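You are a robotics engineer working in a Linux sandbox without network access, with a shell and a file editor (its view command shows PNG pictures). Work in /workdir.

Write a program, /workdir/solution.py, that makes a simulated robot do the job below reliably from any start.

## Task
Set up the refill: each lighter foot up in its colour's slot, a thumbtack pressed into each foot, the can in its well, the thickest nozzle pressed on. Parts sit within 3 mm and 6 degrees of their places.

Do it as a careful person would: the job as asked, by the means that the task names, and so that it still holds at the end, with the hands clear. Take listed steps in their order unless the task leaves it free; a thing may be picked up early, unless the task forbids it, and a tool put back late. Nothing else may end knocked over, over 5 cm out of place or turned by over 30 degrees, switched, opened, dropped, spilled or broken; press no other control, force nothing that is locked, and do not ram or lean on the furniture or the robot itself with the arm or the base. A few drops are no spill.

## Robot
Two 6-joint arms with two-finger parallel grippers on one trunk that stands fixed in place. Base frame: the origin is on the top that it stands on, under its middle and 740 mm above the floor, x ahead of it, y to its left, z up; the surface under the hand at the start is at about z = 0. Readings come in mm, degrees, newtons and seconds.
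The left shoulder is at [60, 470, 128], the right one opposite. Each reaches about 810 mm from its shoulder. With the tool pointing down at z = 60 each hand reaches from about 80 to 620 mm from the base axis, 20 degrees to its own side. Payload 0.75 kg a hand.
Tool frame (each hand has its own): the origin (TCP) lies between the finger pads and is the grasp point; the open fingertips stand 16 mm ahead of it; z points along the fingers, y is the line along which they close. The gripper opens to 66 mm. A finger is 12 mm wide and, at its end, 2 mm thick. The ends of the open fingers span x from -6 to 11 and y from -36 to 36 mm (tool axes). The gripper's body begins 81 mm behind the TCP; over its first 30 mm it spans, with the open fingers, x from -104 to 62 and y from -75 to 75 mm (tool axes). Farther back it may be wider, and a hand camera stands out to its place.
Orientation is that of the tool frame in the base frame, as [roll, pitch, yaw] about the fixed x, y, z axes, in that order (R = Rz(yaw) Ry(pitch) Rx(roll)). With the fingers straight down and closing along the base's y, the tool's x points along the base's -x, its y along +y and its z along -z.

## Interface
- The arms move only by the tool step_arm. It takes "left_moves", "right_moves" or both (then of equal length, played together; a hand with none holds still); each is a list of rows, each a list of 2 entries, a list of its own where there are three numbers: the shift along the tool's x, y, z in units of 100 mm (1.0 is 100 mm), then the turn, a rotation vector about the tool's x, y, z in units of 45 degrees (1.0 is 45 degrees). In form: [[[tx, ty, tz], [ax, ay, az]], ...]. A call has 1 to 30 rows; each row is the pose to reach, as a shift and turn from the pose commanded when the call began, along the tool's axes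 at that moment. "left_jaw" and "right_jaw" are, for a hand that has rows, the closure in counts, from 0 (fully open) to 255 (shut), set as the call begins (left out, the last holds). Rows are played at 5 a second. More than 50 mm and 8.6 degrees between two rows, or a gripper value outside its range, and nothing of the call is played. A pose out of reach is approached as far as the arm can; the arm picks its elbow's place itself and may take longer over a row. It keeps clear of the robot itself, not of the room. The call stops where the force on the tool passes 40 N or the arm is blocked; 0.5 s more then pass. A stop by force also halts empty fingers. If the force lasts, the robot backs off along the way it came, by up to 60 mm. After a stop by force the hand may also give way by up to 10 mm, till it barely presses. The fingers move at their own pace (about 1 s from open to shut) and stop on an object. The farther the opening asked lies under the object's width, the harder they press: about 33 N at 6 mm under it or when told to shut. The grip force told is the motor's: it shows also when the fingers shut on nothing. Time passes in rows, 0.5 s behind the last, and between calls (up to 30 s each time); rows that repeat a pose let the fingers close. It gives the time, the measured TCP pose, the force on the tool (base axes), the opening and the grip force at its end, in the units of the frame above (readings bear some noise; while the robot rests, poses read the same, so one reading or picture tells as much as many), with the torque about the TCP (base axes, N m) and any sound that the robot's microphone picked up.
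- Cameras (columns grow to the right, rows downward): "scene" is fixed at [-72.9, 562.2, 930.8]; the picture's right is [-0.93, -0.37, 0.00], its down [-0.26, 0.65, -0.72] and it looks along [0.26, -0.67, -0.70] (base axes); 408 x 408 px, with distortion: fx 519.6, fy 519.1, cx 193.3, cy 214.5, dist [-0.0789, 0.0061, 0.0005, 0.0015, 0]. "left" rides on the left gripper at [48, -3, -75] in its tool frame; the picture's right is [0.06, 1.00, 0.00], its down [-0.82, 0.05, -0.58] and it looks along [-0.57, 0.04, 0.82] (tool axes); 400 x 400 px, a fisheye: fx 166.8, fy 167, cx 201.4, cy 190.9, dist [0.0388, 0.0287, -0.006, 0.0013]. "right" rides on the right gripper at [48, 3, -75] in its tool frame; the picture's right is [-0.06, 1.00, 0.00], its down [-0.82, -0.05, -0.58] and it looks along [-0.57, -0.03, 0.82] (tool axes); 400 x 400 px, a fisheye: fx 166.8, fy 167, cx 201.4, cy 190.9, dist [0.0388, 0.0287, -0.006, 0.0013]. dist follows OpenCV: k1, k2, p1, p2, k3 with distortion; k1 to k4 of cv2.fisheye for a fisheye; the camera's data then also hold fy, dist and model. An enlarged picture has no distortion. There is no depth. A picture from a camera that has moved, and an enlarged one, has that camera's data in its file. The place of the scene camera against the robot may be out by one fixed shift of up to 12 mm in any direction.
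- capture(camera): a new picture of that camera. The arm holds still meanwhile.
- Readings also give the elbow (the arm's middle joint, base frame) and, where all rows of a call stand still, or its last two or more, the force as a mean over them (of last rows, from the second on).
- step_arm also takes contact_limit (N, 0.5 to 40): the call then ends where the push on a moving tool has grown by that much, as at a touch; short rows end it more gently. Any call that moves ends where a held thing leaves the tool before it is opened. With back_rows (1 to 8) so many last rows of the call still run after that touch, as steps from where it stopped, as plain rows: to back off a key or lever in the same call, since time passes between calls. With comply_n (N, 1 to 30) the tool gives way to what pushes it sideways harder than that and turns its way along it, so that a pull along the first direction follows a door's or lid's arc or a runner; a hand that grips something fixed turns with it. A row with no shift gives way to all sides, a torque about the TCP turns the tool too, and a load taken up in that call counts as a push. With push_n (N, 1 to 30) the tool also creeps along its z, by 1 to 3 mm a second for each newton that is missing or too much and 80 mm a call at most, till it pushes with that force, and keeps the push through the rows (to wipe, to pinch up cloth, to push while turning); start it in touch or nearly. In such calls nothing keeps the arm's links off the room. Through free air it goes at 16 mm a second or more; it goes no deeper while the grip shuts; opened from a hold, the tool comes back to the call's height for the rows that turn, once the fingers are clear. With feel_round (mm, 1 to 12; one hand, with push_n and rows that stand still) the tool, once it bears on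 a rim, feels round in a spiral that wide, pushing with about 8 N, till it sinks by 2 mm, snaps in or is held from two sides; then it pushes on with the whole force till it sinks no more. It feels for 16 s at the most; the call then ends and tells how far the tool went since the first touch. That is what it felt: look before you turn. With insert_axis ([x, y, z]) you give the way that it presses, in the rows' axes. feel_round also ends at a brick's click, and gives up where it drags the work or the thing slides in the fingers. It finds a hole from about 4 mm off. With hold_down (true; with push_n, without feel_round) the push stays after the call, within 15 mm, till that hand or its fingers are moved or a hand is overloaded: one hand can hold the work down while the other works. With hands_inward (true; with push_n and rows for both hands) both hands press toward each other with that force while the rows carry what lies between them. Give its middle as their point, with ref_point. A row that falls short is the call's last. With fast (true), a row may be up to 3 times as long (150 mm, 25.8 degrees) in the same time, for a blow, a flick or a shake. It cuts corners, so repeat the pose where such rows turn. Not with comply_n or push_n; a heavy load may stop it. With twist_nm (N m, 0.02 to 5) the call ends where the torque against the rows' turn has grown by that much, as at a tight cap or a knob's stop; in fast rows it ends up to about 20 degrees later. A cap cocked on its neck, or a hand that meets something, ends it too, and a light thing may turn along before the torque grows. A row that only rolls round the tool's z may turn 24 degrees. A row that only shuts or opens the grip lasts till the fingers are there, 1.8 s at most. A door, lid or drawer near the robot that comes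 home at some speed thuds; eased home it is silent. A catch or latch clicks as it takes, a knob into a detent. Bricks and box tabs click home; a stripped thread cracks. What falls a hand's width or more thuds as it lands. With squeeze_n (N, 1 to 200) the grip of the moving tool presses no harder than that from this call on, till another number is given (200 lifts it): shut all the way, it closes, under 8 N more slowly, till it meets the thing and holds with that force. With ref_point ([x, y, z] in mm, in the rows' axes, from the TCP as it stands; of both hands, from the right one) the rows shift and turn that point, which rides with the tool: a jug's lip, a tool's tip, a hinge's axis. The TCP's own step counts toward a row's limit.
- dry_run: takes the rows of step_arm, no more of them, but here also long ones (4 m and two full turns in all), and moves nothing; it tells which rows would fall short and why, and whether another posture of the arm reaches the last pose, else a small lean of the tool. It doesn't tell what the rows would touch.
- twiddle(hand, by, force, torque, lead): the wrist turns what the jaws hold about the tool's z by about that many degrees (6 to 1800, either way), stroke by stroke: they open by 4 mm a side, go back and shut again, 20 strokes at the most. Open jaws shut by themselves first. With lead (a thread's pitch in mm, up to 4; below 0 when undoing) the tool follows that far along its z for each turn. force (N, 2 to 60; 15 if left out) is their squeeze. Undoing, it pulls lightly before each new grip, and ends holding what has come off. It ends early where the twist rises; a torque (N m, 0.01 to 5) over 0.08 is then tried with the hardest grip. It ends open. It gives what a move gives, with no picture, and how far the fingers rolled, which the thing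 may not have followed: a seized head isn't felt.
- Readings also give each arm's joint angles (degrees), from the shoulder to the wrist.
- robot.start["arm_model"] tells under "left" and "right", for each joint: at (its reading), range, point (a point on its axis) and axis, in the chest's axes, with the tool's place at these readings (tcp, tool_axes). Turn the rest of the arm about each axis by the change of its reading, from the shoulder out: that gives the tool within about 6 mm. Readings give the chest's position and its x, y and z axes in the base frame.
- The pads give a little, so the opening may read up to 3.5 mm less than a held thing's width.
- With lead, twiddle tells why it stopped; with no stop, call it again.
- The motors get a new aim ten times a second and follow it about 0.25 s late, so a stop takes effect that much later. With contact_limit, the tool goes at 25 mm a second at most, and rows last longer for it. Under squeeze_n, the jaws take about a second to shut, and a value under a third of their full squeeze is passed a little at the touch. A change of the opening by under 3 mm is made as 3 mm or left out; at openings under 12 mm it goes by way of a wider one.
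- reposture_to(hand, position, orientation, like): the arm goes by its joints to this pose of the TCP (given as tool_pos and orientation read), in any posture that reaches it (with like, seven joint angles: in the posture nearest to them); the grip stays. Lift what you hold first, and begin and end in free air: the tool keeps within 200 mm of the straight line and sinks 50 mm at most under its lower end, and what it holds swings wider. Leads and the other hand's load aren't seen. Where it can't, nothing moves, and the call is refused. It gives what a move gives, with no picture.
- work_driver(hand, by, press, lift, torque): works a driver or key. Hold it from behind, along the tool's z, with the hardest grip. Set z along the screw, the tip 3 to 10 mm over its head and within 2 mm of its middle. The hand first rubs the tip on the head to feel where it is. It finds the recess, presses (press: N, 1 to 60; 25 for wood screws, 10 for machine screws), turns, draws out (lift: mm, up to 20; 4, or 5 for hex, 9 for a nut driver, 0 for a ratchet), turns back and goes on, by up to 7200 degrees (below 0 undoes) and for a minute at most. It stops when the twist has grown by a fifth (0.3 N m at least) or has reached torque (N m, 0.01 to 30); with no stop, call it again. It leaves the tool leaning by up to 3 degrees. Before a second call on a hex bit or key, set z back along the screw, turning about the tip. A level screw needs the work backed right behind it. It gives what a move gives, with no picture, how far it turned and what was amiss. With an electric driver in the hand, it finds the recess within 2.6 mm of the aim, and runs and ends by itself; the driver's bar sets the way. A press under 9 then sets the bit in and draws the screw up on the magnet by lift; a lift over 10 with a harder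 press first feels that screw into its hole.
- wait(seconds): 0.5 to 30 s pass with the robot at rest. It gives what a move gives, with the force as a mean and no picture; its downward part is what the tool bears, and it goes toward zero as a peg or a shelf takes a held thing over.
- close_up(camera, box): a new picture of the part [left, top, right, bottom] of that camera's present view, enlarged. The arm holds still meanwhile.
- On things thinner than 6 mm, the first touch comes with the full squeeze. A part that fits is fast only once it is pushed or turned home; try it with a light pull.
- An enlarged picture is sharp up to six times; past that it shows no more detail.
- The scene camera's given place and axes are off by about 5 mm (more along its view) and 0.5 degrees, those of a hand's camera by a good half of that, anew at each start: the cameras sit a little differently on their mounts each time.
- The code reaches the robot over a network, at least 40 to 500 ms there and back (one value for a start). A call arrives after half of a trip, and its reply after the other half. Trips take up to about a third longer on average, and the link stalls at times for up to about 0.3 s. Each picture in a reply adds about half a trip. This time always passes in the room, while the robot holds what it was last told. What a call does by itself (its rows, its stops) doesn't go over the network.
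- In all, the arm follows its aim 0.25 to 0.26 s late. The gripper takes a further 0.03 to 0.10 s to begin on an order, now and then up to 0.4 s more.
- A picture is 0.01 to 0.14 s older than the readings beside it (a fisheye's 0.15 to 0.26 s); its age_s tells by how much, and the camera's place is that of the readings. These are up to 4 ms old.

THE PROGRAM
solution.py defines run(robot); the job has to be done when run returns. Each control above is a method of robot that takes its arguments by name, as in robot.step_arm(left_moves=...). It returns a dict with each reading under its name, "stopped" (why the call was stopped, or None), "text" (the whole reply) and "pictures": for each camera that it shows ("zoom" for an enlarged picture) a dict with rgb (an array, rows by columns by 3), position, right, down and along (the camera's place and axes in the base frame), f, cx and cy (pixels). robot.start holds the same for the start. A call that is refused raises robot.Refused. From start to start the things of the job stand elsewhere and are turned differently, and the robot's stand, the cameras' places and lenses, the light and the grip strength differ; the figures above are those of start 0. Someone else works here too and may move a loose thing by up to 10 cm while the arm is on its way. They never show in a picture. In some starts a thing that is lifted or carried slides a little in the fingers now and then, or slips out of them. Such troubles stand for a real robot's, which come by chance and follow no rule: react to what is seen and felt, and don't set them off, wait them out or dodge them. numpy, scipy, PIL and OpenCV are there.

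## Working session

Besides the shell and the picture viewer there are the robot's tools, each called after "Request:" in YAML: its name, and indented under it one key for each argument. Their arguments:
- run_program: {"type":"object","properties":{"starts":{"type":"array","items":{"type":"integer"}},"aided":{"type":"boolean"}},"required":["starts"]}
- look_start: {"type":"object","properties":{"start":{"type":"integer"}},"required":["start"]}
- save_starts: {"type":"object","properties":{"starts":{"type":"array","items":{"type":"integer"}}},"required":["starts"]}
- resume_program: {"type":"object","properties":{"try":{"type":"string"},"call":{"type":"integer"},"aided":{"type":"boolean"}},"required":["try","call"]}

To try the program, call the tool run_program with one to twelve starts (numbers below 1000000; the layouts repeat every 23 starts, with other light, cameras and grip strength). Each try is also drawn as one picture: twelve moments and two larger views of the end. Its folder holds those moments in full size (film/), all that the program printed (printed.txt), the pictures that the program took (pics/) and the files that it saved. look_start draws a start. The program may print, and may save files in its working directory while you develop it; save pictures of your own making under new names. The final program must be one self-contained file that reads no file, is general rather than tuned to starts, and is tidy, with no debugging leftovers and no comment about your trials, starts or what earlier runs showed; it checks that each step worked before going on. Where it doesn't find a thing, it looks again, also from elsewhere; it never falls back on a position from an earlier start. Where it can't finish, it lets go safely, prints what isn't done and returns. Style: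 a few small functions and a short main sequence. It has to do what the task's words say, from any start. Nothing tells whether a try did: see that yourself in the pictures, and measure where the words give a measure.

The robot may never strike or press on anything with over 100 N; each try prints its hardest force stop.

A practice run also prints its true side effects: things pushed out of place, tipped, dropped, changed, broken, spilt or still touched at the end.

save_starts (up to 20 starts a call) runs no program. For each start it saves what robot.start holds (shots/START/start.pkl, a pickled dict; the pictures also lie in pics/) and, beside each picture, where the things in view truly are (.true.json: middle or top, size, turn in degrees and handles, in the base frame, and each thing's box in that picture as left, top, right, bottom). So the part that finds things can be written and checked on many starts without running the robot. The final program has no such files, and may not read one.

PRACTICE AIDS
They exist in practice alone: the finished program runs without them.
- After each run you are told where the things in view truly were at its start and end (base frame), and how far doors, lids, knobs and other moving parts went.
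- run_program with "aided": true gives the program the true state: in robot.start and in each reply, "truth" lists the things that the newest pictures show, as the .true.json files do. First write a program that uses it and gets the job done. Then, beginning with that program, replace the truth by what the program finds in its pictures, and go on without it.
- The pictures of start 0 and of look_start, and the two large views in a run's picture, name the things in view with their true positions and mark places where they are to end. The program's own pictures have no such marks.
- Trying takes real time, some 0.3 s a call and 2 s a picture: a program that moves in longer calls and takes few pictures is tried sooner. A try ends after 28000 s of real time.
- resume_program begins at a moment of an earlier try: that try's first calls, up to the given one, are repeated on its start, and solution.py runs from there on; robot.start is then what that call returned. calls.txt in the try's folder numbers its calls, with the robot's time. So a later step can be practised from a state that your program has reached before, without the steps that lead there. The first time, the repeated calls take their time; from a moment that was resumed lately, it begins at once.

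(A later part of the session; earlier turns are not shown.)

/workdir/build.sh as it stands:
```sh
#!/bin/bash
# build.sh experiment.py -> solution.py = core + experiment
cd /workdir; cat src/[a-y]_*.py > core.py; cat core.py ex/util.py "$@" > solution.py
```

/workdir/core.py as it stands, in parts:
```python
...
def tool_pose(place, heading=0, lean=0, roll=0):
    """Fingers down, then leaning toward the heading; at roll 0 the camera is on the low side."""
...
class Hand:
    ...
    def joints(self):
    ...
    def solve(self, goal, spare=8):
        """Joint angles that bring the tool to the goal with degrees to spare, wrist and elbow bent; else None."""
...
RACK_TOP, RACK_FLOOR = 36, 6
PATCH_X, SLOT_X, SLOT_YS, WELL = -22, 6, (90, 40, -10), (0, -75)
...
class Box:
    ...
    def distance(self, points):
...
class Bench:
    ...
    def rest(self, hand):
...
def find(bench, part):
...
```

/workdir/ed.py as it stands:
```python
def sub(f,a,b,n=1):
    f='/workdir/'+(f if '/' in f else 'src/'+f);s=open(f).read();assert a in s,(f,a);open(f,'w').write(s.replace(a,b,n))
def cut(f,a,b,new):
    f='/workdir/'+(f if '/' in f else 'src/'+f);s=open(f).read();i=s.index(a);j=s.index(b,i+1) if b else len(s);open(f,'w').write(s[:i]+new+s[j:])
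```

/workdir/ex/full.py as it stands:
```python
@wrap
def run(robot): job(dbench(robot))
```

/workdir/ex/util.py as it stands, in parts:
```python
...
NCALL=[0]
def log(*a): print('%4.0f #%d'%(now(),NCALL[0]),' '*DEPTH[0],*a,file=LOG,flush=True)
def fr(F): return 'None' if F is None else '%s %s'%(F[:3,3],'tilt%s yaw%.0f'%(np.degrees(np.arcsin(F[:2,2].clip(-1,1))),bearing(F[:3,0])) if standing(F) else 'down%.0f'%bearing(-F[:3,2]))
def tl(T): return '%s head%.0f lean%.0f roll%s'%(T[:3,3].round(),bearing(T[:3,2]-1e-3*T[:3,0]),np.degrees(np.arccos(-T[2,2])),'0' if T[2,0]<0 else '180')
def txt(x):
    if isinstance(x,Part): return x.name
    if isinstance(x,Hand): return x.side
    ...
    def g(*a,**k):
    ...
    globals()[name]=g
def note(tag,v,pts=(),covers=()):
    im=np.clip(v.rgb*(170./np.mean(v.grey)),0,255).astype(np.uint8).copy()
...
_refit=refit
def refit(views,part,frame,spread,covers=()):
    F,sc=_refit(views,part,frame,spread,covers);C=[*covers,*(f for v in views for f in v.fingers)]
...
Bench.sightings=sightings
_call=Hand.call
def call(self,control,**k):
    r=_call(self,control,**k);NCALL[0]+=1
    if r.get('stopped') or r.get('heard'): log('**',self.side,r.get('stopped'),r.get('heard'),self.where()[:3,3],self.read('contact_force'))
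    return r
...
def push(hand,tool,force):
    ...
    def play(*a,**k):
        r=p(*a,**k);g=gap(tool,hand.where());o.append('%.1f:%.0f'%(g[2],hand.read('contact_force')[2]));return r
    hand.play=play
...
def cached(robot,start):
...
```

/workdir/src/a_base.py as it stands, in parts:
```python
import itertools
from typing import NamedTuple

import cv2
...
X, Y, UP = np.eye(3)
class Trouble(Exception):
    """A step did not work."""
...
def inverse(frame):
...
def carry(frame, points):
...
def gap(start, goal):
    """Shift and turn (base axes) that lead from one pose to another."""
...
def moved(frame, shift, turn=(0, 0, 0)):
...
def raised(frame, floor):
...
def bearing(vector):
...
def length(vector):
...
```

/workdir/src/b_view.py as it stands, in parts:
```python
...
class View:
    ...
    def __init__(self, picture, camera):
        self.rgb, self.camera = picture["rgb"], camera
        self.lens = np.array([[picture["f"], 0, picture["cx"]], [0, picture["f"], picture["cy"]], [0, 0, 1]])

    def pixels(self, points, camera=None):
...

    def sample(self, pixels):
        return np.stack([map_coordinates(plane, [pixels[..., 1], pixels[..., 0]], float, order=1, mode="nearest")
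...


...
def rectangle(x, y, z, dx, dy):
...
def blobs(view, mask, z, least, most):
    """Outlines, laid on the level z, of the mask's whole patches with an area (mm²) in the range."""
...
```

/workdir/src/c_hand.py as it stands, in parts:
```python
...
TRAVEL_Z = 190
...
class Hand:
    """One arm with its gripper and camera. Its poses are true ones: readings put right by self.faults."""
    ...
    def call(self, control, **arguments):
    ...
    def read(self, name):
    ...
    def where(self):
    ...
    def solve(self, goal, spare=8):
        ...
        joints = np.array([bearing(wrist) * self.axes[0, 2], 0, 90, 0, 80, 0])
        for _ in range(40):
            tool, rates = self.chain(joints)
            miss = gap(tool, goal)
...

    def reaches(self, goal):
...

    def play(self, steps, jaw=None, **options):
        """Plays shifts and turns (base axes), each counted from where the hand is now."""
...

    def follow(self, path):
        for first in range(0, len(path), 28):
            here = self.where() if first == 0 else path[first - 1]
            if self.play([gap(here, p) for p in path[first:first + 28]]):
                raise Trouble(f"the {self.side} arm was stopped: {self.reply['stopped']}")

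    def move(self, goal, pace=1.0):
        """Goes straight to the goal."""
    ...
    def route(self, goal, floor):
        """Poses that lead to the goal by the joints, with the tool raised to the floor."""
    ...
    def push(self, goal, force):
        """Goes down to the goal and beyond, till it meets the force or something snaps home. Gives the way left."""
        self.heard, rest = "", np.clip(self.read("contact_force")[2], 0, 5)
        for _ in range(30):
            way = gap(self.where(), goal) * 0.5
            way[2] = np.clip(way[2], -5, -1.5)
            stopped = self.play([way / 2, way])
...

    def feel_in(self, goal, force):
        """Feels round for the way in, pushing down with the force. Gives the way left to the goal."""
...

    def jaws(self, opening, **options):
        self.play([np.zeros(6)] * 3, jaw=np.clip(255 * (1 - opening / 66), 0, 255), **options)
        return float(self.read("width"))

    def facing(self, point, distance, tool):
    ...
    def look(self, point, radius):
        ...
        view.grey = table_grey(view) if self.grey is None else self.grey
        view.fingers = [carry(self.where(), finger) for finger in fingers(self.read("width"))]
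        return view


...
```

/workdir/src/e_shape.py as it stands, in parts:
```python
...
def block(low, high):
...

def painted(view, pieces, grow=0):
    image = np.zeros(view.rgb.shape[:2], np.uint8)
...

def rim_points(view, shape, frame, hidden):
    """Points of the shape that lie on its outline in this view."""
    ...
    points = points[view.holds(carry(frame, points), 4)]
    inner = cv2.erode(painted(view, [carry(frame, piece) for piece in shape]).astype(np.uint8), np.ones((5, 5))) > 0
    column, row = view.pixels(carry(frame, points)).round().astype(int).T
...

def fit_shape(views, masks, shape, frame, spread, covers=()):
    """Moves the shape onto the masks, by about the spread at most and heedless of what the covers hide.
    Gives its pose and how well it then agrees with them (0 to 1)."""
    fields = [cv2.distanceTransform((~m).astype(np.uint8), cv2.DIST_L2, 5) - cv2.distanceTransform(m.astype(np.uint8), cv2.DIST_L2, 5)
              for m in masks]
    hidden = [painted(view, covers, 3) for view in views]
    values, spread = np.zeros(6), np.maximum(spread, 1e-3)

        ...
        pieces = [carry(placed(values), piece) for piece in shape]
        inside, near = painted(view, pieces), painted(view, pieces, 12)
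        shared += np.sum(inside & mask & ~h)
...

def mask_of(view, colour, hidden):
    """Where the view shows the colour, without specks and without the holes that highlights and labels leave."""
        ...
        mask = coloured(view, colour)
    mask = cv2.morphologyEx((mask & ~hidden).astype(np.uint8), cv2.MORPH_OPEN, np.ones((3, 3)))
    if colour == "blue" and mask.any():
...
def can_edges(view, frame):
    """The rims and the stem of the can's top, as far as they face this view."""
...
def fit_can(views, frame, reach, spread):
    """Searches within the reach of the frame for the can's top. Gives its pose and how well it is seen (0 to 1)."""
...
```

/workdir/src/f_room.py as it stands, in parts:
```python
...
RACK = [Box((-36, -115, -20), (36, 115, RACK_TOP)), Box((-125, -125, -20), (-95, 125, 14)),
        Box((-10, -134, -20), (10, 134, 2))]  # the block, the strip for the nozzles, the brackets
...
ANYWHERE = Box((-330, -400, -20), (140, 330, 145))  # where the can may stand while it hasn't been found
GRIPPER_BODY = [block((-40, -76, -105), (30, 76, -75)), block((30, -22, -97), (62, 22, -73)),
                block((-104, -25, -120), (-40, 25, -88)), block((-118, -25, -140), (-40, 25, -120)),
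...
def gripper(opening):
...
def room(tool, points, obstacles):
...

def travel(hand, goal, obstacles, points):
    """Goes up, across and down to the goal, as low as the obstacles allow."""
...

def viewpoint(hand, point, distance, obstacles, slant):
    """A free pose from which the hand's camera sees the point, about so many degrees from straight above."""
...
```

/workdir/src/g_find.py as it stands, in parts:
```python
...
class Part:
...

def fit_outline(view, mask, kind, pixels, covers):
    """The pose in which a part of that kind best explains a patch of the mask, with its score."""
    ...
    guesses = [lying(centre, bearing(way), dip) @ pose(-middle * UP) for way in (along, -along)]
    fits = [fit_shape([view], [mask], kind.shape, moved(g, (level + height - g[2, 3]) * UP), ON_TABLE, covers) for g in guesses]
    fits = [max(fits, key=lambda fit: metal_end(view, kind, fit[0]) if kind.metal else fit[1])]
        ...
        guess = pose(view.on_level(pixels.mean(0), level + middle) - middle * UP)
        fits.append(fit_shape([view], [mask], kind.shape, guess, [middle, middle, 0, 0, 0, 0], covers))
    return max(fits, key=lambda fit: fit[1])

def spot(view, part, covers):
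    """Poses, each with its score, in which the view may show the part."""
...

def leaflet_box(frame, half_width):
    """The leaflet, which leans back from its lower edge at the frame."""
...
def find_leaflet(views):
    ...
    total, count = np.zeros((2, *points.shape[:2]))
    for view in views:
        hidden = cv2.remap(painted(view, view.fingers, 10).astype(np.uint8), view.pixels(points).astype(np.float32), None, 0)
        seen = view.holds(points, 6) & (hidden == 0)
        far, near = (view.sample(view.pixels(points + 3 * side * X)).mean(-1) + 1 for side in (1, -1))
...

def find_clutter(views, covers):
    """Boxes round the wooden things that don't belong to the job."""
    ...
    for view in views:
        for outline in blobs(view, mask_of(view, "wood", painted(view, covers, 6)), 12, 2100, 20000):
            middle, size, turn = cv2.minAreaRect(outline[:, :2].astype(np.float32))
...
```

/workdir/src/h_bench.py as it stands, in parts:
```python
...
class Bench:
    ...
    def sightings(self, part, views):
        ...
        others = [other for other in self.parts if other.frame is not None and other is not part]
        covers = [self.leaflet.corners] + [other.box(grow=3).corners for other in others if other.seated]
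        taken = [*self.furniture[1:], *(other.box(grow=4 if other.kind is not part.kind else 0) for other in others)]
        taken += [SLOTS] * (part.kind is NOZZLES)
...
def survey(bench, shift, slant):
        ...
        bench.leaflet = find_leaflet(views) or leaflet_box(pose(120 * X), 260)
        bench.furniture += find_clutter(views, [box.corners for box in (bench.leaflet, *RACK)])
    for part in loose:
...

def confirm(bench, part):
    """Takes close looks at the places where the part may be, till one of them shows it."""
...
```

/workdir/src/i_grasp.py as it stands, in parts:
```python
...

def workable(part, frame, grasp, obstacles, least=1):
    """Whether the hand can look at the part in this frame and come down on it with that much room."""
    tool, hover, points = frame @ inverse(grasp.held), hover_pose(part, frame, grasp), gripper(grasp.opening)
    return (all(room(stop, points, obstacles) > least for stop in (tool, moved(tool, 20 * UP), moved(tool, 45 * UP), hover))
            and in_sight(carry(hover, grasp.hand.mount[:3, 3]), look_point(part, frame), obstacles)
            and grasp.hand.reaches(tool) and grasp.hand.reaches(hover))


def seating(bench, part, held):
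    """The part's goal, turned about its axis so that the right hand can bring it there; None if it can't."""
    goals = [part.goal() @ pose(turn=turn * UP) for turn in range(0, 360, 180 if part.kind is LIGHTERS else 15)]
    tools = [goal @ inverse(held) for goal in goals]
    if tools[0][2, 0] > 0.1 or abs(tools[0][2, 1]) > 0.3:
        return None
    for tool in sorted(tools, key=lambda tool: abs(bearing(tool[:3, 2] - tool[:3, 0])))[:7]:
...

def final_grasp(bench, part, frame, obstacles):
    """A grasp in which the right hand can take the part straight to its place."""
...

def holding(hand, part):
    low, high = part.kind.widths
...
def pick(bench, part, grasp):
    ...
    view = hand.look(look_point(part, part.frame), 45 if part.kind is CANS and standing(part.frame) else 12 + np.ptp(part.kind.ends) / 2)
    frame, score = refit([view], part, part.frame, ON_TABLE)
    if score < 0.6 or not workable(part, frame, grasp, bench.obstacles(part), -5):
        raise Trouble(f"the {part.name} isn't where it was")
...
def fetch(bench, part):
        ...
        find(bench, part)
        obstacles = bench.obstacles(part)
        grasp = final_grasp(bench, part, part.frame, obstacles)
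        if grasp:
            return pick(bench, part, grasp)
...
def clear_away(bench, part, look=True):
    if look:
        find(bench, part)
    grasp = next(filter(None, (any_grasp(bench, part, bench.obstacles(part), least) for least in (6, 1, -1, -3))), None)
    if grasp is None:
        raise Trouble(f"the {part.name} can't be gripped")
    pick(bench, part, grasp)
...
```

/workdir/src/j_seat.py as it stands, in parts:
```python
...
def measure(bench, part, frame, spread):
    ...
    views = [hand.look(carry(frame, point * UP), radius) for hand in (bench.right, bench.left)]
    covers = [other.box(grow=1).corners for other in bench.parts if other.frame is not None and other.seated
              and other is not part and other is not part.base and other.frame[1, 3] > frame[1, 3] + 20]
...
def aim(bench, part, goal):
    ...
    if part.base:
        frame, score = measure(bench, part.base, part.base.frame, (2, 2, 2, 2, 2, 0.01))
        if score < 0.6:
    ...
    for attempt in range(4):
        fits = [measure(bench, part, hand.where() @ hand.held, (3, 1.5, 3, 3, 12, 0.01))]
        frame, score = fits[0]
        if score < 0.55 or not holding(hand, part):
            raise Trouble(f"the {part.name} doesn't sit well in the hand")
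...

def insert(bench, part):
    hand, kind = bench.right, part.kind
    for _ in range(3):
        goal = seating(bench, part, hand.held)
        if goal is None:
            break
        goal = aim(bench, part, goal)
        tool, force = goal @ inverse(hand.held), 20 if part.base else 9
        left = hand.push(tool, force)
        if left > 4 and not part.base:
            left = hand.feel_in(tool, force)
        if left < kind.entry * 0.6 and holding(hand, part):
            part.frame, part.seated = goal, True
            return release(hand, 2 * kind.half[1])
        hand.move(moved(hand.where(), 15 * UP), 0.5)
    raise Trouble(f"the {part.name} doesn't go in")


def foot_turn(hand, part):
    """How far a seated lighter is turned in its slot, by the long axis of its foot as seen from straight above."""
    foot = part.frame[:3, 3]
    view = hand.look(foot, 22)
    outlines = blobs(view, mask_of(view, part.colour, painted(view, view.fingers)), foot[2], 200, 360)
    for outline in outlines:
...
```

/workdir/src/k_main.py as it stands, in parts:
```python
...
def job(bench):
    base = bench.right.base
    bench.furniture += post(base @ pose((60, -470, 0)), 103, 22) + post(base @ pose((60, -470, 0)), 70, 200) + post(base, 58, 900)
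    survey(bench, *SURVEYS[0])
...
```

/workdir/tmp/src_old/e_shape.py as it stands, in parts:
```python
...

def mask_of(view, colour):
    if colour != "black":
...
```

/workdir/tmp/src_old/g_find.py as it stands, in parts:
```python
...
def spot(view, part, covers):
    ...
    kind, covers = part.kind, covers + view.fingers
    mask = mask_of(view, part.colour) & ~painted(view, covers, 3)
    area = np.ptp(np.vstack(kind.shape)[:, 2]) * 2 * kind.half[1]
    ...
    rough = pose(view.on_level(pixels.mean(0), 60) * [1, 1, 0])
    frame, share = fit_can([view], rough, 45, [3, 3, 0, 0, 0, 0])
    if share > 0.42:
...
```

```bash
cd /workdir; python - <<'E'
from ed import *
sub('a_base.py','import itertools\n','import itertools\nimport re\n')
# covers belong to the view
sub('b_view.py','''        self.rgb, self.camera = picture["rgb"], camera
''','''        self.rgb, self.camera, self.covers = picture["rgb"], camera, []  # covers: convex things to be disregarded
''')
sub('b_view.py','''    def sample(self''','''    def painted(self, pieces, grow=0):
        image = np.zeros(self.rgb.shape[:2], np.uint8)
        for piece in pieces:
            cv2.fillConvexPoly(image, cv2.convexHull((self.pixels(piece).clip(-3e4, 3e4) * 16).astype(np.int32)), 1, shift=4)
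        return cv2.dilate(image, np.ones((2 * grow + 1,) * 2)) > 0

    def hidden(self):
        return self.painted(self.covers, 3)

    def sample(self''')
sub('c_hand.py','view.fingers = [carry','view.covers = [carry')
cut('e_shape.py','def painted(','def rim_points','')
sub('e_shape.py','painted(view, [carry(frame, piece) for piece in shape])','view.painted([carry(frame, piece) for piece in shape])')
sub('e_shape.py','def fit_shape(views, masks, shape, frame, spread, covers=()):','def fit_shape(views, masks, shape, frame, spread):')
sub('e_shape.py',' and heedless of what the covers hide.','.')
sub('e_shape.py','''    fields = [cv2.distanceTransform((~m).astype(np.uint8), cv2.DIST_L2, 5) - cv2.distanceTransform(m.astype(np.uint8), cv2.DIST_L2, 5)
              for m in masks]
    hidden = [painted(view, covers, 3) for view in views]
''','''    fields = [np.subtract(*(cv2.distanceTransform(side.astype(np.uint8), cv2.DIST_L2, 5).clip(0, 400) for side in (~mask, mask)))
              for mask in masks]
    hidden = [view.hidden() for view in views]
''')
sub('e_shape.py','painted(view, pieces), painted(view, pieces, 12)','view.painted(pieces), view.painted(pieces, 12)')
sub('e_shape.py','def mask_of(view, colour, hidden):','def mask_of(view, colour):')
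sub('e_shape.py','mask & ~hidden','mask & ~view.hidden()')
sub('g_find.py','kind, pixels, covers):','kind, pixels):')
sub('g_find.py','ON_TABLE, covers)','ON_TABLE)')
sub('g_find.py','0, 0, 0, 0], covers)','0, 0, 0, 0])')
cut('g_find.py','def spot(','def leaflet_box','''def spot(view, part):
    """Poses, each with its score, in which the view may show the part."""
    kind, mask = part.kind, mask_of(view, part.colour)
    if kind is CANS:
        return [fit_outline(view, mask, kind, np.argwhere(mask)[:, ::-1])] if mask.sum() > 200 else []
    area = np.ptp(np.vstack(kind.shape)[:, 2]) * 2 * kind.half[1]
    return [fit_outline(view, mask, kind, view.pixels(outline)) for outline in blobs(view, mask, kind.half[0], 0.15 * area, 2.5 * area)]


''')
sub('g_find.py','painted(view, view.fingers, 10)','view.painted(view.covers, 10)')
sub('g_find.py','def find_clutter(views, covers):','def find_clutter(views, known):')
sub('g_find.py','mask_of(view, "wood", painted(view, covers, 6))','mask_of(view, "wood") & ~view.painted([box.corners for box in known], 6)')
sub('h_bench.py','[box.corners for box in (bench.leaflet, *RACK)]','(bench.leaflet, *RACK)')
sub('h_bench.py','''        covers = [self.leaflet.corners] + [other.box(grow=3).corners for other in others if other.seated]
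''','''        for view in views:
            view.covers += [self.leaflet.corners] + [other.box(grow=3).corners for other in others if other.seated]
''')
sub('h_bench.py','spot(view, part, covers)','spot(view, part)')
cut('h_bench.py','def refit(','def confirm','''def refit(views, part, frame, spread):
    """The part's pose near the frame, and how well it is seen."""
    if part.kind is CANS and standing(frame) and views[0].scale < 0.35:
        frame, share = fit_can(views, frame, 2 * spread[0], np.minimum(spread, 3))
        return frame, share + 0.25
    return fit_shape(views, [mask_of(view, part.colour) for view in views], part.kind.shape, frame, spread)


''')
cut('j_seat.py','    covers = [other','def aim','''    views[1].covers += views[0].covers + [other.box(grow=1).corners for other in bench.parts
                                          if other.seated and other.frame[1, 3] > frame[1, 3] + 20]
    for view in views if kind is LIGHTERS else ():
        view.covers.append(np.array(rectangle(PATCH_X, part.place[1], RACK_TOP, 20, 30)))
        if view.camera[2, 2] > -0.9:
            view.covers.append(block((SLOT_X - 8, part.place[1] - 14, 10), (SLOT_X + 8, part.place[1] + 14, RACK_TOP + 2)))
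    return refit(views, part, frame, spread)


''')
sub('j_seat.py','mask_of(view, part.colour, painted(view, view.fingers))','mask_of(view, part.colour)')
# dry run
cut('c_hand.py','    def play(','    def follow','''    def admits(self, goal):
        """Whether the robot itself would let the arm come down to the goal."""
        here, path = self.where(), self.route(goal, TRAVEL_Z)
        path = path[::1 + len(path) // 12] + [raised(goal, TRAVEL_Z), moved(goal, 40 * UP), goal]
        text = self.robot.dry_run(**self.rows([gap(here, tool) for tool in path]))["text"]
        return "fall short" not in text or str(len(path)) not in re.findall(r"\\d+", text.split("(")[0])

    def rows(self, steps):
        """Shifts and turns (base axes), each counted from where the hand is now, as the robot takes them."""
        axes = self.where()[:3, :3]
        return {f"{self.side}_moves": [[(s[:3] @ axes / 100).tolist(), (s[3:] @ axes / 45).tolist()] for s in steps]}

    def play(self, steps, **options):
        return self.call("step_arm", **self.rows(steps), **options)["stopped"]

''')
sub('c_hand.py','''        self.play([np.zeros(6)] * 3, jaw=np.clip(255 * (1 - opening / 66), 0, 255), **options)
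        return float(self.read("width"))
''','''        if abs(opening - self.read("width")) > 1:
            self.play([np.zeros(6)] * 3, **{f"{self.side}_jaw": int(np.clip(255 * (1 - opening / 66), 0, 255))})
''')
sub('c_hand.py','def jaws(self, opening, **options):','def jaws(self, opening):')
sub('c_hand.py','way[2] = np.clip(way[2], -5, -1.5)','way[2] = np.clip(way[2] / 2, -5, -1.5)')
sub('c_hand.py','for _ in range(30):\n            way','for _ in range(40):\n            way')
cut('f_room.py','def travel(','def viewpoint','''def best_floor(hand, goal, obstacles, points):
    """The lowest height at which the hand can cross to the goal with ease, and the room that it then has."""
    rooms = {}
    for floor in range(70, 340, 30):
        path = hand.route(goal, floor)
        rooms[floor] = min(room(tool, points, obstacles) for tool in path[::2] + path[-1:])
        if rooms[floor] > 15:
            break
    return max(rooms.items(), key=lambda item: item[1])


def travel(hand, goal, obstacles, points):
    """Goes up, across and down to the goal. Where there is no room to turn on the way, it turns in the open."""
    stops = [goal]
    if best_floor(hand, goal, obstacles, points)[1] < min(8, room(goal, points, obstacles) - 1):
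        stops = [moved(tool, OPEN_AIR[hand.side] - tool[:3, 3]) for tool in (hand.where(), goal)] + stops
    for stop in stops:
        floor, spare = best_floor(hand, stop, obstacles, points)
        if spare < -3:
            raise Trouble(f"the {hand.side} hand has no free way to {stop[:3, 3].round()}")
        if hand.where()[2, 3] < floor:
            hand.move(raised(hand.where(), floor))
        hand.follow(hand.route(stop, floor))
    hand.move(goal)


''')
sub('f_room.py','GRIPPER_BODY =','OPEN_AIR = {"right": (-90, -60, 220), "left": (-90, 260, 220)}\nGRIPPER_BODY =')
cut('i_grasp.py','def workable(','def seating','''def workable(bench, part, frame, grasp, obstacles, least=1):
    """Whether the hand can look at the part in this frame and come down on it with that much room."""
    hand, points = grasp.hand, gripper(grasp.opening)
    tool, hover = frame @ inverse(grasp.held), hover_pose(part, frame, grasp)
    if not (all(room(stop, points, obstacles) > least for stop in (tool, moved(tool, 20 * UP), moved(tool, 45 * UP), hover))
            and in_sight(carry(hover, hand.mount[:3, 3]), look_point(part, frame), obstacles)
            and hand.reaches(tool) and hand.reaches(hover)):
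        return False
    if hand.part is None and not any(other.part for other in (bench.right, bench.left)):
        bench.use(hand)
    return hand.admits(moved(tool, -6 * UP))


''')
s=open('src/i_grasp.py').read().replace('workable(part,','workable(bench, part,');open('src/i_grasp.py','w').write(s)
sub('i_grasp.py','if workable(bench, part, frame, grasp, obstacles) and seating(bench, part, grasp.held) is not None)','if seating(bench, part, grasp.held) is not None and workable(bench, part, frame, grasp, obstacles))')
cut('j_seat.py','def insert(','def foot_turn','''def insert(bench, part):
    hand, kind = bench.right, part.kind
    for _ in range(3):
        goal = seating(bench, part, hand.held)
        if goal is None:
            break
        goal = aim(bench, part, goal)
        tool = goal @ inverse(hand.held)
        left = hand.push(tool, 7)
        if left > 3.5:
            left = hand.feel_in(tool, 9)
        if part.base and left < kind.entry - 2 and not hand.heard:
            hand.push(tool, 20)
        frame, score = measure(bench, part, hand.where() @ hand.held, (3, 1.5, 4, 3, 12, 0))
        if score > 0.55 and frame[2, 3] - goal[2, 3] < kind.entry / 2 and length(frame[:2, 3] - goal[:2, 3]) < 4:
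            part.frame, part.seated = frame, True
            return release(hand, 2 * kind.half[1])
        hand.move(moved(hand.where(), 15 * UP), 0.5)
    raise Trouble(f"the {part.name} doesn't go in")


''')
sub('j_seat.py','''        fits = [measure(bench, part, hand.where() @ hand.held, (3, 1.5, 3, 3, 12, 0.01))]
        frame, score = fits[0]
''','''        frame, score = measure(bench, part, hand.where() @ hand.held, (3, 1.5, 3, 3, 12, 0))
''')
sub('j_seat.py','(2, 2, 2, 2, 2, 0.01)','(2, 2, 2, 2, 2, 0)')
# harness
cut('ex/util.py','def note(','_call=Hand','''def note(tag,v,pts=()):
    im=np.clip(v.rgb*(170./np.mean(v.grey)),0,255).astype(np.uint8).copy()
    cv2.drawContours(im,cv2.findContours(v.hidden().astype(np.uint8),0,1)[0],-1,(0,120,255),1)
    for p in (v.pixels(pts) if len(pts) else ()): cv2.circle(im,tuple((p.clip(-999,999)*16).astype(int)),14,(255,0,255),-1,16,4)
    if v.camera[2,1]>0: im=im[::-1,::-1].copy()
    cv2.putText(im,'%d %s'%(len(SHOTS),tag),(4,22),0,.75,(0,0,0),5);cv2.putText(im,'%d %s'%(len(SHOTS),tag),(4,22),0,.75,(255,255,0),2)
    SHOTS.append(im)
_refit=refit
def refit(views,part,frame,spread):
    F,sc=_refit(views,part,frame,spread)
    log('refit@%d'%len(SHOTS),part.kind.name[:7],fr(F),'%.2f'%sc,'moved',gap(frame,F))
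    VIEWS.append((len(SHOTS),[dict(v.__dict__) for v in views],part.kind.name,part.colour,frame,spread,F,sc))
    for v in views:
        pts=can_edges(v,F)[:,0] if part.kind is CANS and standing(frame) and views[0].scale<.35 else rim_points(v,part.kind.shape,F,v.hidden())
        note('%s %.2f'%(part.kind.name[:7],sc),v,carry(F,pts))
    return F,sc
_sight=Bench.sightings
def sightings(self,part,views):
    R=_sight(self,part,views)
    if len(views)==1:
        v=views[0];log('spot@%d'%len(SHOTS),[fr(F)+' %.2f'%s for F,s in R[:3]]);VIEWS.append((len(SHOTS),[dict(v.__dict__)],part.kind.name,part.colour))
        note('spot %.2f'%(R[0][1] if R else 0),v,carry(R[0][0],rim_points(v,part.kind.shape,R[0][0],v.hidden())) if R else ())
    elif part.kind is NOZZLES:
        VIEWS.append((-len(SHOTS)-1,[dict(v.__dict__) for v in views],'survey'))
    return R
Bench.sightings=sightings
_adm=Hand.admits
def admits(self,goal):
    r=_adm(self,goal);NCALL[0]+=1
    if not r: log('refused',self.side,tl(goal))
    return r
Hand.admits=admits
''')
sub('ex/util.py',"o.append('%.1f:%.0f'%(g[2],hand.read('contact_force')[2]))","o.append('%.1f:%.0f'%(g[2],hand.read('contact_force')[2])+('(%.1f,%.1f)'%tuple(g[:2]) if len(o)<3 else ''))")
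sub('ex/util.py',"isinstance(x,Part): return x.name","isinstance(x,Part): return x.name.replace('green thumbtack on the','tack').replace(' on the blue can','')")
sub('ex/util.py',"r.get('stopped'),r.get('heard')","(r.get('stopped') or '').replace('the commanded pose is now the measured one',''),r.get('heard')")
E
cat > lg.sh <<'E'
#!/bin/bash
# lg.sh start [from-regex] : compact log of the newest run of that start
f=$(ls -d /workdir/runs/*_start$1 | tail -1)/log.txt
sed -n "/${2:-survey}/,\$p" $f | sed 's/  */ /g; s/\[ /[/g; s/-0\. /0 /g; s/-0\.\]/0]/g; s/\. / /g; s/\.\]/]/g' | cut -c1-230
E
chmod +x lg.sh; ./build.sh ex/full.py; python -c "import core"
```

```text
(no output)
```

Request:
run_program:
  starts: [1,7]

```text
start 1: the program ran to its end; ended at 947 s after 1852 calls; force stops 1, the hardest at 49 N; side effects: rf tack is still touched; picture: runs/030_start1/film.png
truly, at the start (base frame, mm): empty lighter middle [199.0, -361.0, 7.0], turned -25.0 degrees; empty lighter middle [286.0, -357.0, 7.0], turned -6.0 degrees; empty lighter middle [422.0, -429.0, 7.0], turned -3.0 degrees; small gas can middle [424.0, -152.0, 70.0], turned -13.0 degrees; thumbtack middle [266.0, -7.0, 4.0], turned -141.0 degrees; thumbtack middle [213.0, -46.0, 4.0], turned -86.0 degrees; burner tube middle [335.0, 295.0, 104.0], turned -90.0 degrees; wind shield middle [335.0, 295.0, 109.0], turned -90.0 degrees; scrap tray middle [265.0, 455.0, 9.0], turned -90.0 degrees; bench burner middle [335.0, 295.0, 38.0], turned -90.0 degrees; burner leaflet middle [614.0, 325.0, 133.0], turned -90.0 degrees; thin adapter nozzle middle [245.0, -270.0, 20.0], turned -90.0 degrees; refill leaflet middle [613.0, -229.0, 133.0], turned -87.0 degrees; middling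 adapter nozzle middle [245.0, -190.0, 20.0], turned -90.0 degrees; sooty jet middle [295.0, 165.0, 21.0], turned -90.0 degrees; new jet middle [255.0, 165.0, 21.0], turned -90.0 degrees
truly, at the end (base frame, mm): empty lighter middle [361.0, -174.0, 47.0], turned 94.0 degrees; empty lighter middle [361.0, -74.0, 47.0], turned 89.0 degrees; small gas can middle [114.0, -145.0, 70.0], turned -9.0 degrees; thumbtack middle [266.0, -7.0, 4.0], turned -141.0 degrees; thumbtack middle [214.0, -52.0, 45.0], turned -84.0 degrees; middling adapter nozzle middle [245.0, -190.0, 20.0], turned -90.0 degrees; new jet middle [255.0, 165.0, 21.0], turned -90.0 degrees; thin adapter nozzle middle [245.0, -270.0, 20.0], turned -90.0 degrees; sooty jet middle [295.0, 165.0, 21.0], turned -90.0 degrees; burner tube middle [335.0, 295.0, 104.0], turned -90.0 degrees; wind shield middle [335.0, 295.0, 109.0], turned -90.0 degrees; scrap tray middle [265.0, 455.0, 9.0], turned -90.0 degrees; bench burner middle [335.0, 295.0, 38.0], turned -90.0 degrees; burner leaflet middle [614.0, 325.0, 133.0], turned -90.0 degrees; refill leaflet middle [613.0, -229.0, 133.0], turned -87.0 degrees
    place = spare_place(bench, part, grasp)
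  File "solution.py", line 1295, in g
    r=f(*a,**k)
  File "solution.py", line 1015, in spare_place
    raise Trouble(f"there is no free place for the {part.name}")
<run_path>.Trouble: there is no free place for the green thumbtack on the purple lighter

start 7: the program ran to its end; ended at 790 s after 1119 calls; force stops 0; side effects: rf tack is still touched; picture: runs/030_start7/film.png
truly, at the start (base frame, mm): empty lighter middle [144.0, -311.0, 7.0], turned 7.0 degrees; empty lighter middle [284.0, -353.0, 7.0], turned -28.0 degrees; empty lighter middle [380.0, -365.0, 7.0], turned -11.0 degrees; small gas can middle [411.0, -127.0, 70.0], turned 45.0 degrees; thumbtack middle [151.0, -111.0, 4.0], turned -80.0 degrees; thumbtack middle [205.0, -366.0, 4.0], turned 37.0 degrees; thick adapter nozzle middle [177.0, -200.0, 6.0], turned 50.0 degrees; burner tube middle [335.0, 295.0, 104.0], turned -90.0 degrees; wind shield middle [335.0, 295.0, 109.0], turned -90.0 degrees; scrap tray middle [265.0, 455.0, 9.0], turned -90.0 degrees; bench burner middle [335.0, 295.0, 38.0], turned -90.0 degrees; burner leaflet middle [614.0, 325.0, 133.0], turned -90.0 degrees; sooty jet middle [295.0, 165.0, 21.0], turned -90.0 degrees; new jet middle [255.0, 165.0, 21.0], turned -90.0 degrees
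truly, at the end (base frame, mm): empty lighter middle [362.0, -124.0, 47.0], turned 91.0 degrees; empty lighter middle [361.0, -74.0, 47.0], turned 93.0 degrees; small gas can middle [155.0, 14.0, 70.0], turned 45.0 degrees; thumbtack middle [293.0, -117.0, 45.0], turned -171.0 degrees; thick adapter nozzle middle [177.0, -200.0, 6.0], turned 50.0 degrees; middling adapter nozzle middle [245.0, -190.0, 20.0], turned -90.0 degrees; thin adapter nozzle middle [245.0, -270.0, 20.0], turned -90.0 degrees; burner tube middle [335.0, 295.0, 104.0], turned -90.0 degrees; wind shield middle [335.0, 295.0, 109.0], turned -90.0 degrees; scrap tray middle [265.0, 455.0, 9.0], turned -90.0 degrees; bench burner middle [335.0, 295.0, 38.0], turned -90.0 degrees; sooty jet middle [295.0, 165.0, 21.0], turned -90.0 degrees; new jet middle [255.0, 165.0, 21.0], turned -90.0 degrees; burner leaflet middle [614.0, 325.0, 133.0], turned -90.0 degrees; refill leaflet middle [608.0, -140.0, 133.0], turned -89.0 degrees
truly, parts that move: light switch rocker turns from -7 (shut) to 7 (open) degrees: 7 at the start, 7 to 7 on the way, 7 at the end
    place = spare_place(bench, part, grasp)
  File "solution.py", line 1295, in g
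    r=f(*a,**k)
  File "solution.py", line 1015, in spare_place
    raise Trouble(f"there is no free place for the {part.name}")
<run_path>.Trouble: there is no free place for the green thumbtack on the purple lighter
```

```bash
cd /workdir; ./lg.sh 1 "install red" | grep -v "refit.*lighter\|close_in\|spot@" | head -40; echo; ./lg.sh 7 "install tack" | head -30; grep -c refused runs/030_start7/log.txt
```

```text
 551 #380 install red lighter
 570 #390 pick red lighter <right open40>
 596 #404 = None [66 -294 14] head87 lean40 roll180 w24.0
 596 #404 insert red lighter
 633 #423 push 27.5:3(-0.8,0.9) 25.0:2(-0.5,1.0) 22.1:8(0.1,0.0) lat [0.1 0 ] F [-2.2 -1 8.2] w 24.0
 639 #424 ** right stopped in row 5 (right hand): it sank and bears again, or is held from two sides; None [-0.8 89.4 77.8] [0.4 -0.7 -0.7]
 639 #424 feel [0.6 -0.8 -0.6 0.6 -2.6 0.5] [0.4 -0.7 -0.7]
 642 #428 inspect red lighter
 652 #436 = [0.6 0 0.5] [-2.8 -0.7 7.7] 
 652 #436 settle red lighter
 692 #450 push -0.6:7(0.2,-0.1) lat [0.2 -0.1] F [1.3 1.5 6.6] w 13.6
 704 #455 inspect red lighter
 713 #462 = [0.5 0.8 0.5] [-3.4 -0.8 -1.3] 
 713 #462 install tack purple lighter
 730 #472 clear_away tack purple lighter False
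 730 #473 pick tack purple lighter <right open24>
 736 #477 refit@46 thumbta [-143.4 119 4.5] down180 0.94 moved [0.4 -0.1 0 0 0 -0.2]
 758 #488 = None [-135 119 18] head-0 lean10 roll0 w7.6
 758 #488 spare_place tack purple lighter <right open24>
 758 #492 refused right [-185 135 12] head-135 lean10 roll0
 758 #498 refused right [-165 155 12] head-135 lean10 roll0
 758 #504 refused right [-185 155 12] head-135 lean10 roll0
 758 #519 refused right [-185 175 12] head-135 lean10 roll0
 758 #537 refused right [-165 135 12] head-135 lean10 roll0
 758 #546 refused right [-145 155 12] head-135 lean10 roll0
 758 #552 !! there is no free place for the green thumbtack on the purple lighter
 758 #552 Trying again: there is no free place for the green thumbtack on the purple lighter.
 767 #553 spare_place tack purple lighter <right open24>
 767 #557 refused right [-185 135 12] head-135 lean10 roll0
 767 #563 refused right [-165 155 12] head-135 lean10 roll0
 767 #569 refused right [-185 155 12] head-135 lean10 roll0
 767 #584 refused right [-185 175 12] head-135 lean10 roll0
 767 #602 refused right [-165 135 12] head-135 lean10 roll0
 767 #611 refused right [-145 155 12] head-135 lean10 roll0
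 767 #617 !! there is no free place for the green thumbtack on the purple lighter
 767 #617 Trying again: there is no free place for the green thumbtack on the purple lighter.
 776 #618 spare_place tack purple lighter <right open24>
 776 #622 refused right [-185 135 12] head-135 lean10 roll0
 776 #628 refused right [-165 155 12] head-135 lean10 roll0
 776 #634 refused right [-185 155 12] head-135 lean10 roll0

 543 #336 install tack purple lighter
 564 #345 spot@37 ['[-62.1 50.5 4.4] down86 0.87']
 564 #346 refused right [-68 49 11] head-4 lean10 roll180
 564 #347 clear_away tack purple lighter False
 564 #348 refused right [-68 49 11] head-4 lean10 roll180
 564 #349 pick tack purple lighter <right open38>
 573 #353 refit@38 thumbta [-62.3 50.4 4.5] down86 0.92 moved [-0.2 -0.2 0 0 0 0.3]
 593 #361 close_in 4 [0 0.1 -0.2] [0 0.1 0.1]
 597 #364 = None [-61 49 18] head-4 lean10 roll0 w21.3
 597 #364 spare_place tack purple lighter <right open38>
 597 #377 refused right [-230 -10 8] head45 lean40 roll180
 597 #378 refused right [-221 -1 12] head-135 lean10 roll0
 597 #380 refused right [-222 0 12] head180 lean10 roll0
 597 #387 refused right [-194 -80 8] head-0 lean40 roll180
 597 #390 refused right [-182 -80 12] head180 lean10 roll0
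 597 #394 refused right [-250 -10 8] head45 lean40 roll180
 597 #395 refused right [-241 -1 12] head-135 lean10 roll0
 597 #397 refused right [-242 0 12] head180 lean10 roll0
 597 #399 !! there is no free place for the green thumbtack on the purple lighter
 597 #399 Trying again: there is no free place for the green thumbtack on the purple lighter.
 606 #400 spare_place tack purple lighter <right open38>
 606 #413 refused right [-230 -10 8] head45 lean40 roll180
 606 #414 refused right [-221 -1 12] head-135 lean10 roll0
 606 #416 refused right [-222 0 12] head180 lean10 roll0
 606 #423 refused right [-194 -80 8] head-0 lean40 roll180
 606 #426 refused right [-182 -80 12] head180 lean10 roll0
 606 #430 refused right [-250 -10 8] head45 lean40 roll180
 606 #431 refused right [-241 -1 12] head-135 lean10 roll0
 606 #433 refused right [-242 0 12] head180 lean10 roll0
 606 #435 !! there is no free place for the green thumbtack on the purple lighter
174
```

```bash
cd /workdir; cat > ex/e10.py <<'E'
@wrap
def run(robot):
    b=cached(robot,7);h=b.right;a=h.where();print(tl(a),h.joints())
    d=robot.dry_run
    class R:
        def dry_run(self,**k):
            r=d(**k);print(len(k['right_moves']),r['text'][:260]);return r
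    h.robot=R()
    for x,y,z,hd,ln,ro in [(-230,-10,8,45,40,180),(-194,-80,8,0,40,180),(-194,-80,12,0,40,180),(-68,49,11,-4,10,180),(-222,0,12,180,10,0),(0,-250,8,90,40,180),(0,-250,-8,90,40,180)]:
        g=tool_pose((x,y,z),hd,ln,ro);print(h.solve(g),h.admits(g))
E
./build.sh ex/e10.py
```

```text
(no output)
```

Request:
resume_program:
  try: "028_start7"
  call: 227

```text
start 7: the program ran to its end; ended at 372 s after 9 calls; force stops 0; side effects: none; picture: runs/031_start7/film.png
truly, at the start (base frame, mm): empty lighter middle [144.0, -311.0, 7.0], turned 7.0 degrees; empty lighter middle [284.0, -353.0, 7.0], turned -28.0 degrees; empty lighter middle [380.0, -365.0, 7.0], turned -11.0 degrees; small gas can middle [411.0, -127.0, 70.0], turned 45.0 degrees; thumbtack middle [151.0, -111.0, 4.0], turned -80.0 degrees; thumbtack middle [205.0, -366.0, 4.0], turned 37.0 degrees; thick adapter nozzle middle [177.0, -200.0, 6.0], turned 50.0 degrees; burner tube middle [335.0, 295.0, 104.0], turned -90.0 degrees; wind shield middle [335.0, 295.0, 109.0], turned -90.0 degrees; scrap tray middle [265.0, 455.0, 9.0], turned -90.0 degrees; bench burner middle [335.0, 295.0, 38.0], turned -90.0 degrees; burner leaflet middle [614.0, 325.0, 133.0], turned -90.0 degrees; sooty jet middle [295.0, 165.0, 21.0], turned -90.0 degrees; new jet middle [255.0, 165.0, 21.0], turned -90.0 degrees
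truly, at the end (base frame, mm): empty lighter middle [135.0, -285.0, 7.0], turned -92.0 degrees; empty lighter middle [361.0, -174.0, 47.0], turned 93.0 degrees; empty lighter middle [380.0, -365.0, 7.0], turned -11.0 degrees; small gas can middle [155.0, 13.0, 70.0], turned 45.0 degrees; thumbtack middle [151.0, -111.0, 4.0], turned -80.0 degrees; thumbtack middle [205.0, -366.0, 4.0], turned 37.0 degrees; thumbtack middle [293.0, -116.0, 4.0], turned -167.0 degrees; thick adapter nozzle middle [177.0, -200.0, 6.0], turned 50.0 degrees; thin adapter nozzle middle [245.0, -270.0, 20.0], turned -90.0 degrees; middling adapter nozzle middle [245.0, -190.0, 20.0], turned -90.0 degrees; burner tube middle [335.0, 295.0, 104.0], turned -90.0 degrees; wind shield middle [335.0, 295.0, 109.0], turned -90.0 degrees; scrap tray middle [265.0, 455.0, 9.0], turned -90.0 degrees; bench burner middle [335.0, 295.0, 38.0], turned -90.0 degrees; burner leaflet middle [614.0, 325.0, 133.0], turned -90.0 degrees; sooty jet middle [295.0, 165.0, 21.0], turned -90.0 degrees
[-251. -121.   42.] head-1 lean40 roll180 [113.2  -7.9 150.  -39.   64.5 -40.2]
9 every row is in reach
[ 96.    0.9 151.6 -90.4  30.  -45.9] True
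8 every row is in reach
[ 95.9   3.7 147.4 -56.1  50.4 -38.6] True
8 every row is in reach
[ 95.9   2.7 147.3 -55.4  51.  -39.8] True
9 every row is in reach
[  60.8   21.1  105.4  -11.9   49.8 -107.6] True
10 every row is in reach
[  69.6    8.8  124.7   12.2   50.6 -118.4] True
14 right hand would fall short: row 8, 9, 10, 11, 12, 13, 14 (row 8: joint 6 at its end (1 is at the shoulder); short by 20.0 mm and 107.0 degrees; another posture of the arm reaches the last pose)
[-14.3  14.4 129.6  47.1  58.2  42.1] False
14 right hand would fall short: row 8, 9, 10, 11, 12, 13, 14 (row 8: joint 6 at its end (1 is at the shoulder); short by 21.0 mm and 107.0 degrees; another posture of the arm reaches the last pose)
[-14.3  17.2 129.9  48.6  56.1  39.4] False
```

```bash
cd /workdir; python - <<'E'
from ed import *
cut('c_hand.py','    def admits(','    def rows','''    def admits(self, goal):
        """Whether the robot finds that the arm keeps clear of its body at the goal."""
        return "no clear posture" not in self.robot.dry_run(**self.rows([gap(self.where(), goal)]))["text"]

''')
sub('a_base.py','import re\n','')
sub('c_hand.py','len(path), 28)','len(path), 24)');sub('c_hand.py','first + 28','first + 24')
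cut('i_grasp.py','def workable(','def seating','''def workable(part, frame, grasp, obstacles, least=1):
    """Whether the hand can look at the part in this frame and come down on it with that much room."""
    hand, points = grasp.hand, gripper(grasp.opening)
    tool, hover = frame @ inverse(grasp.held), hover_pose(part, frame, grasp)
    return (all(room(stop, points, obstacles) > least for stop in (tool, moved(tool, 20 * UP), moved(tool, 45 * UP), hover))
            and in_sight(carry(hover, hand.mount[:3, 3]), look_point(part, frame), obstacles)
            and hand.reaches(tool) and hand.reaches(hover))


def admitted(frame, grasp):
    return grasp.hand.admits(moved(frame @ inverse(grasp.held), -6 * UP))


''')
cut('i_grasp.py','def final_grasp(','def holding','''def final_grasp(bench, part):
    """A grasp in which the right hand can take the part straight to its place."""
    obstacles = bench.obstacles(part)
    return next((grasp for grasp in grasps(part, part.frame, [bench.right]) if workable(part, part.frame, grasp, obstacles)
                 and seating(bench, part, grasp.held) is not None and admitted(part.frame, grasp)), None)


def any_grasp(bench, part, obstacles, least):
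    """The steepest grasp by either hand that has that much room."""
    ways = grasps(part, part.frame, (bench.right, bench.left))
    ways.sort(key=lambda grasp: round((part.frame @ inverse(grasp.held))[2, 2], 1))
    return next((grasp for grasp in ways if workable(part, part.frame, grasp, obstacles, least) and admitted(part.frame, grasp)), None)


def spare_place(bench, part, grasp):
    """A free place to which the hand can take the part, and from which the right hand can take it on."""
    frame, obstacles = part.frame, bench.obstacles(part)
    free = np.min([box.distance(SPARE_SPOTS + 5 * UP) for box in obstacles[1:]], 0)
    if part.kind is CANS and standing(frame):
        costs = -np.minimum(free, 3 * WORK_ZONE.distance(SPARE_SPOTS))
    else:
        away = length(SPARE_SPOTS - part.middle())
        costs = np.maximum(away, 200 - 2 * away) - 20 * np.minimum(free - np.ptp(part.kind.ends) / 2 - 30, 0)
    for middle, heading in itertools.product(SPARE_SPOTS[np.argsort(costs)[:250]], (45, 0, 90, -45)):
        place = moved(frame, np.zeros(3), (heading - 45 if standing(frame) else heading - bearing(-frame[:3, 2])) * UP)
        place[:3, 3] += (middle - part.middle(place)) * [1, 1, 0]
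        place[2, 3] = 0 if standing(frame) else part.kind.rest[0]
        both = [grasp, grasps(part, place, [bench.right])[0]]
        if all(workable(part, place, g, obstacles) for g in both) and all(admitted(place, g) for g in both):
            return place
    raise Trouble(f"there is no free place for the {part.name}")


''')
sub('i_grasp.py','not workable(bench, part,','not workable(part,')
sub('i_grasp.py','''        obstacles = bench.obstacles(part)
        grasp = final_grasp(bench, part, part.frame, obstacles)
''','''        bench.use(bench.right)
        obstacles = bench.obstacles(part)
        grasp = final_grasp(bench, part)
''')
sub('i_grasp.py','''    if look:
        find(bench, part)
''','''    if look:
        find(bench, part)
    bench.rest(bench.left)
    bench.rest(bench.right)
''')
sub('i_grasp.py','''    place = spare_place(bench, part, grasp)
''','''    bench.use(hand)
    place = spare_place(bench, part, grasp)
''')
sub('k_main.py','''            bench.use(hand)
''','')
sub('ex/util.py',"if not r: log('refused'","if not r and NCALL[0]<1500: log('refused'")
E
cat > ex/e10.py <<'E'
@wrap
def run(robot):
    b=cached(robot,7);h=b.right
    d=robot.dry_run
    class R:
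        def dry_run(self,**k):
            r=d(**k);print(r['text'][30:230]);return r
    h.robot=R()
    for x,y,z,hd,ln,ro in [(0,-250,8,90,40,180),(60,-300,8,90,40,180),(0,200,20,45,40,180),(-220,-120,14,0,40,180),(-160,-190,14,90,40,180),(-120,-240,14,90,40,180),(-60,-240,8,90,40,180),(-210,-166,11,97,0,180),(-100,-100,11,-150,40,180)]:
        g=tool_pose((x,y,z),hd,ln,ro);print(h.solve(g),h.admits(g))
E
./build.sh ex/e10.py
```

```text
(no output)
```

Request:
resume_program:
  try: "028_start7"
  call: 227

```text
start 7: the program ran to its end; ended at 372 s after 11 calls; force stops 0; side effects: none; picture: runs/032_start7/film.png
truly, at the start (base frame, mm): empty lighter middle [144.0, -311.0, 7.0], turned 7.0 degrees; empty lighter middle [284.0, -353.0, 7.0], turned -28.0 degrees; empty lighter middle [380.0, -365.0, 7.0], turned -11.0 degrees; small gas can middle [411.0, -127.0, 70.0], turned 45.0 degrees; thumbtack middle [151.0, -111.0, 4.0], turned -80.0 degrees; thumbtack middle [205.0, -366.0, 4.0], turned 37.0 degrees; thick adapter nozzle middle [177.0, -200.0, 6.0], turned 50.0 degrees; burner tube middle [335.0, 295.0, 104.0], turned -90.0 degrees; wind shield middle [335.0, 295.0, 109.0], turned -90.0 degrees; scrap tray middle [265.0, 455.0, 9.0], turned -90.0 degrees; bench burner middle [335.0, 295.0, 38.0], turned -90.0 degrees; burner leaflet middle [614.0, 325.0, 133.0], turned -90.0 degrees; sooty jet middle [295.0, 165.0, 21.0], turned -90.0 degrees; new jet middle [255.0, 165.0, 21.0], turned -90.0 degrees
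truly, at the end (base frame, mm): empty lighter middle [135.0, -285.0, 7.0], turned -92.0 degrees; empty lighter middle [361.0, -174.0, 47.0], turned 93.0 degrees; empty lighter middle [380.0, -365.0, 7.0], turned -11.0 degrees; small gas can middle [155.0, 13.0, 70.0], turned 45.0 degrees; thumbtack middle [151.0, -111.0, 4.0], turned -80.0 degrees; thumbtack middle [205.0, -366.0, 4.0], turned 37.0 degrees; thumbtack middle [293.0, -116.0, 4.0], turned -167.0 degrees; thick adapter nozzle middle [177.0, -200.0, 6.0], turned 50.0 degrees; thin adapter nozzle middle [245.0, -270.0, 20.0], turned -90.0 degrees; middling adapter nozzle middle [245.0, -190.0, 20.0], turned -90.0 degrees; burner tube middle [335.0, 295.0, 104.0], turned -90.0 degrees; wind shield middle [335.0, 295.0, 109.0], turned -90.0 degrees; scrap tray middle [265.0, 455.0, 9.0], turned -90.0 degrees; bench burner middle [335.0, 295.0, 38.0], turned -90.0 degrees; burner leaflet middle [614.0, 325.0, 133.0], turned -90.0 degrees; sooty jet middle [295.0, 165.0, 21.0], turned -90.0 degrees
ow 1 (row 1: the arm would meet the robot's body; short by 285.0 mm and 91.0 degrees; another posture of the arm reaches the last pose)
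[-14.3  14.4 129.6  47.1  58.2  42.1] True
ow 1 (row 1: the arm would meet the robot's body; short by 361.0 mm and 91.0 degrees; another posture of the arm reaches the last pose)
[-19.4  23.6 113.   41.7  65.8  45.3] True

None True
ow 1 (row 1: the arm would meet the robot's body; short by 42.0 mm and 1.0 degrees; no clear posture reaches the last pose from here; it does with the tool turned by [-8.0, -11.0, -7.0] degrees about 
[105.   -2.7 154.1 -50.4  53.7 -35. ] False
ow 1 (row 1: the arm would meet the robot's body; short by 118.0 mm and 91.0 degrees; no clear posture reaches the last pose from here; it does with the tool turned by [0.0, 23.0, 19.0] degrees about 
[ -6.6 -10.7 163.5  57.   49.6  36.6] False
ow 1 (row 1: the arm would meet the robot's body; short by 180.0 mm and 91.0 degrees; no clear posture reaches the last pose from here; it does with the tool turned by [0.0, 12.0, 9.0] degrees about t
[-20.3  -2.4 153.7  47.   55.6  33.1] False
ow 1 (row 1: the arm would meet the robot's body; short by 228.0 mm and 91.0 degrees; another posture of the arm reaches the last pose)
[-15.5   6.8 142.4  49.   55.2  36.9] True
ow 1 (row 1: the arm would meet the robot's body; short by 52.0 mm and 78.0 degrees; another posture of the arm reaches the last pose)
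[ 56.7 -18.8 156.1   0.   42.7 139.8] True

[ 40.6  27.  105.9   6.8  86.7   7.8] True
```

```bash
cd /workdir; sed -i 's/0)), 70, 200)/0)), 75, 200)/' src/k_main.py; ./build.sh ex/full.py
```

```text
(no output)
```

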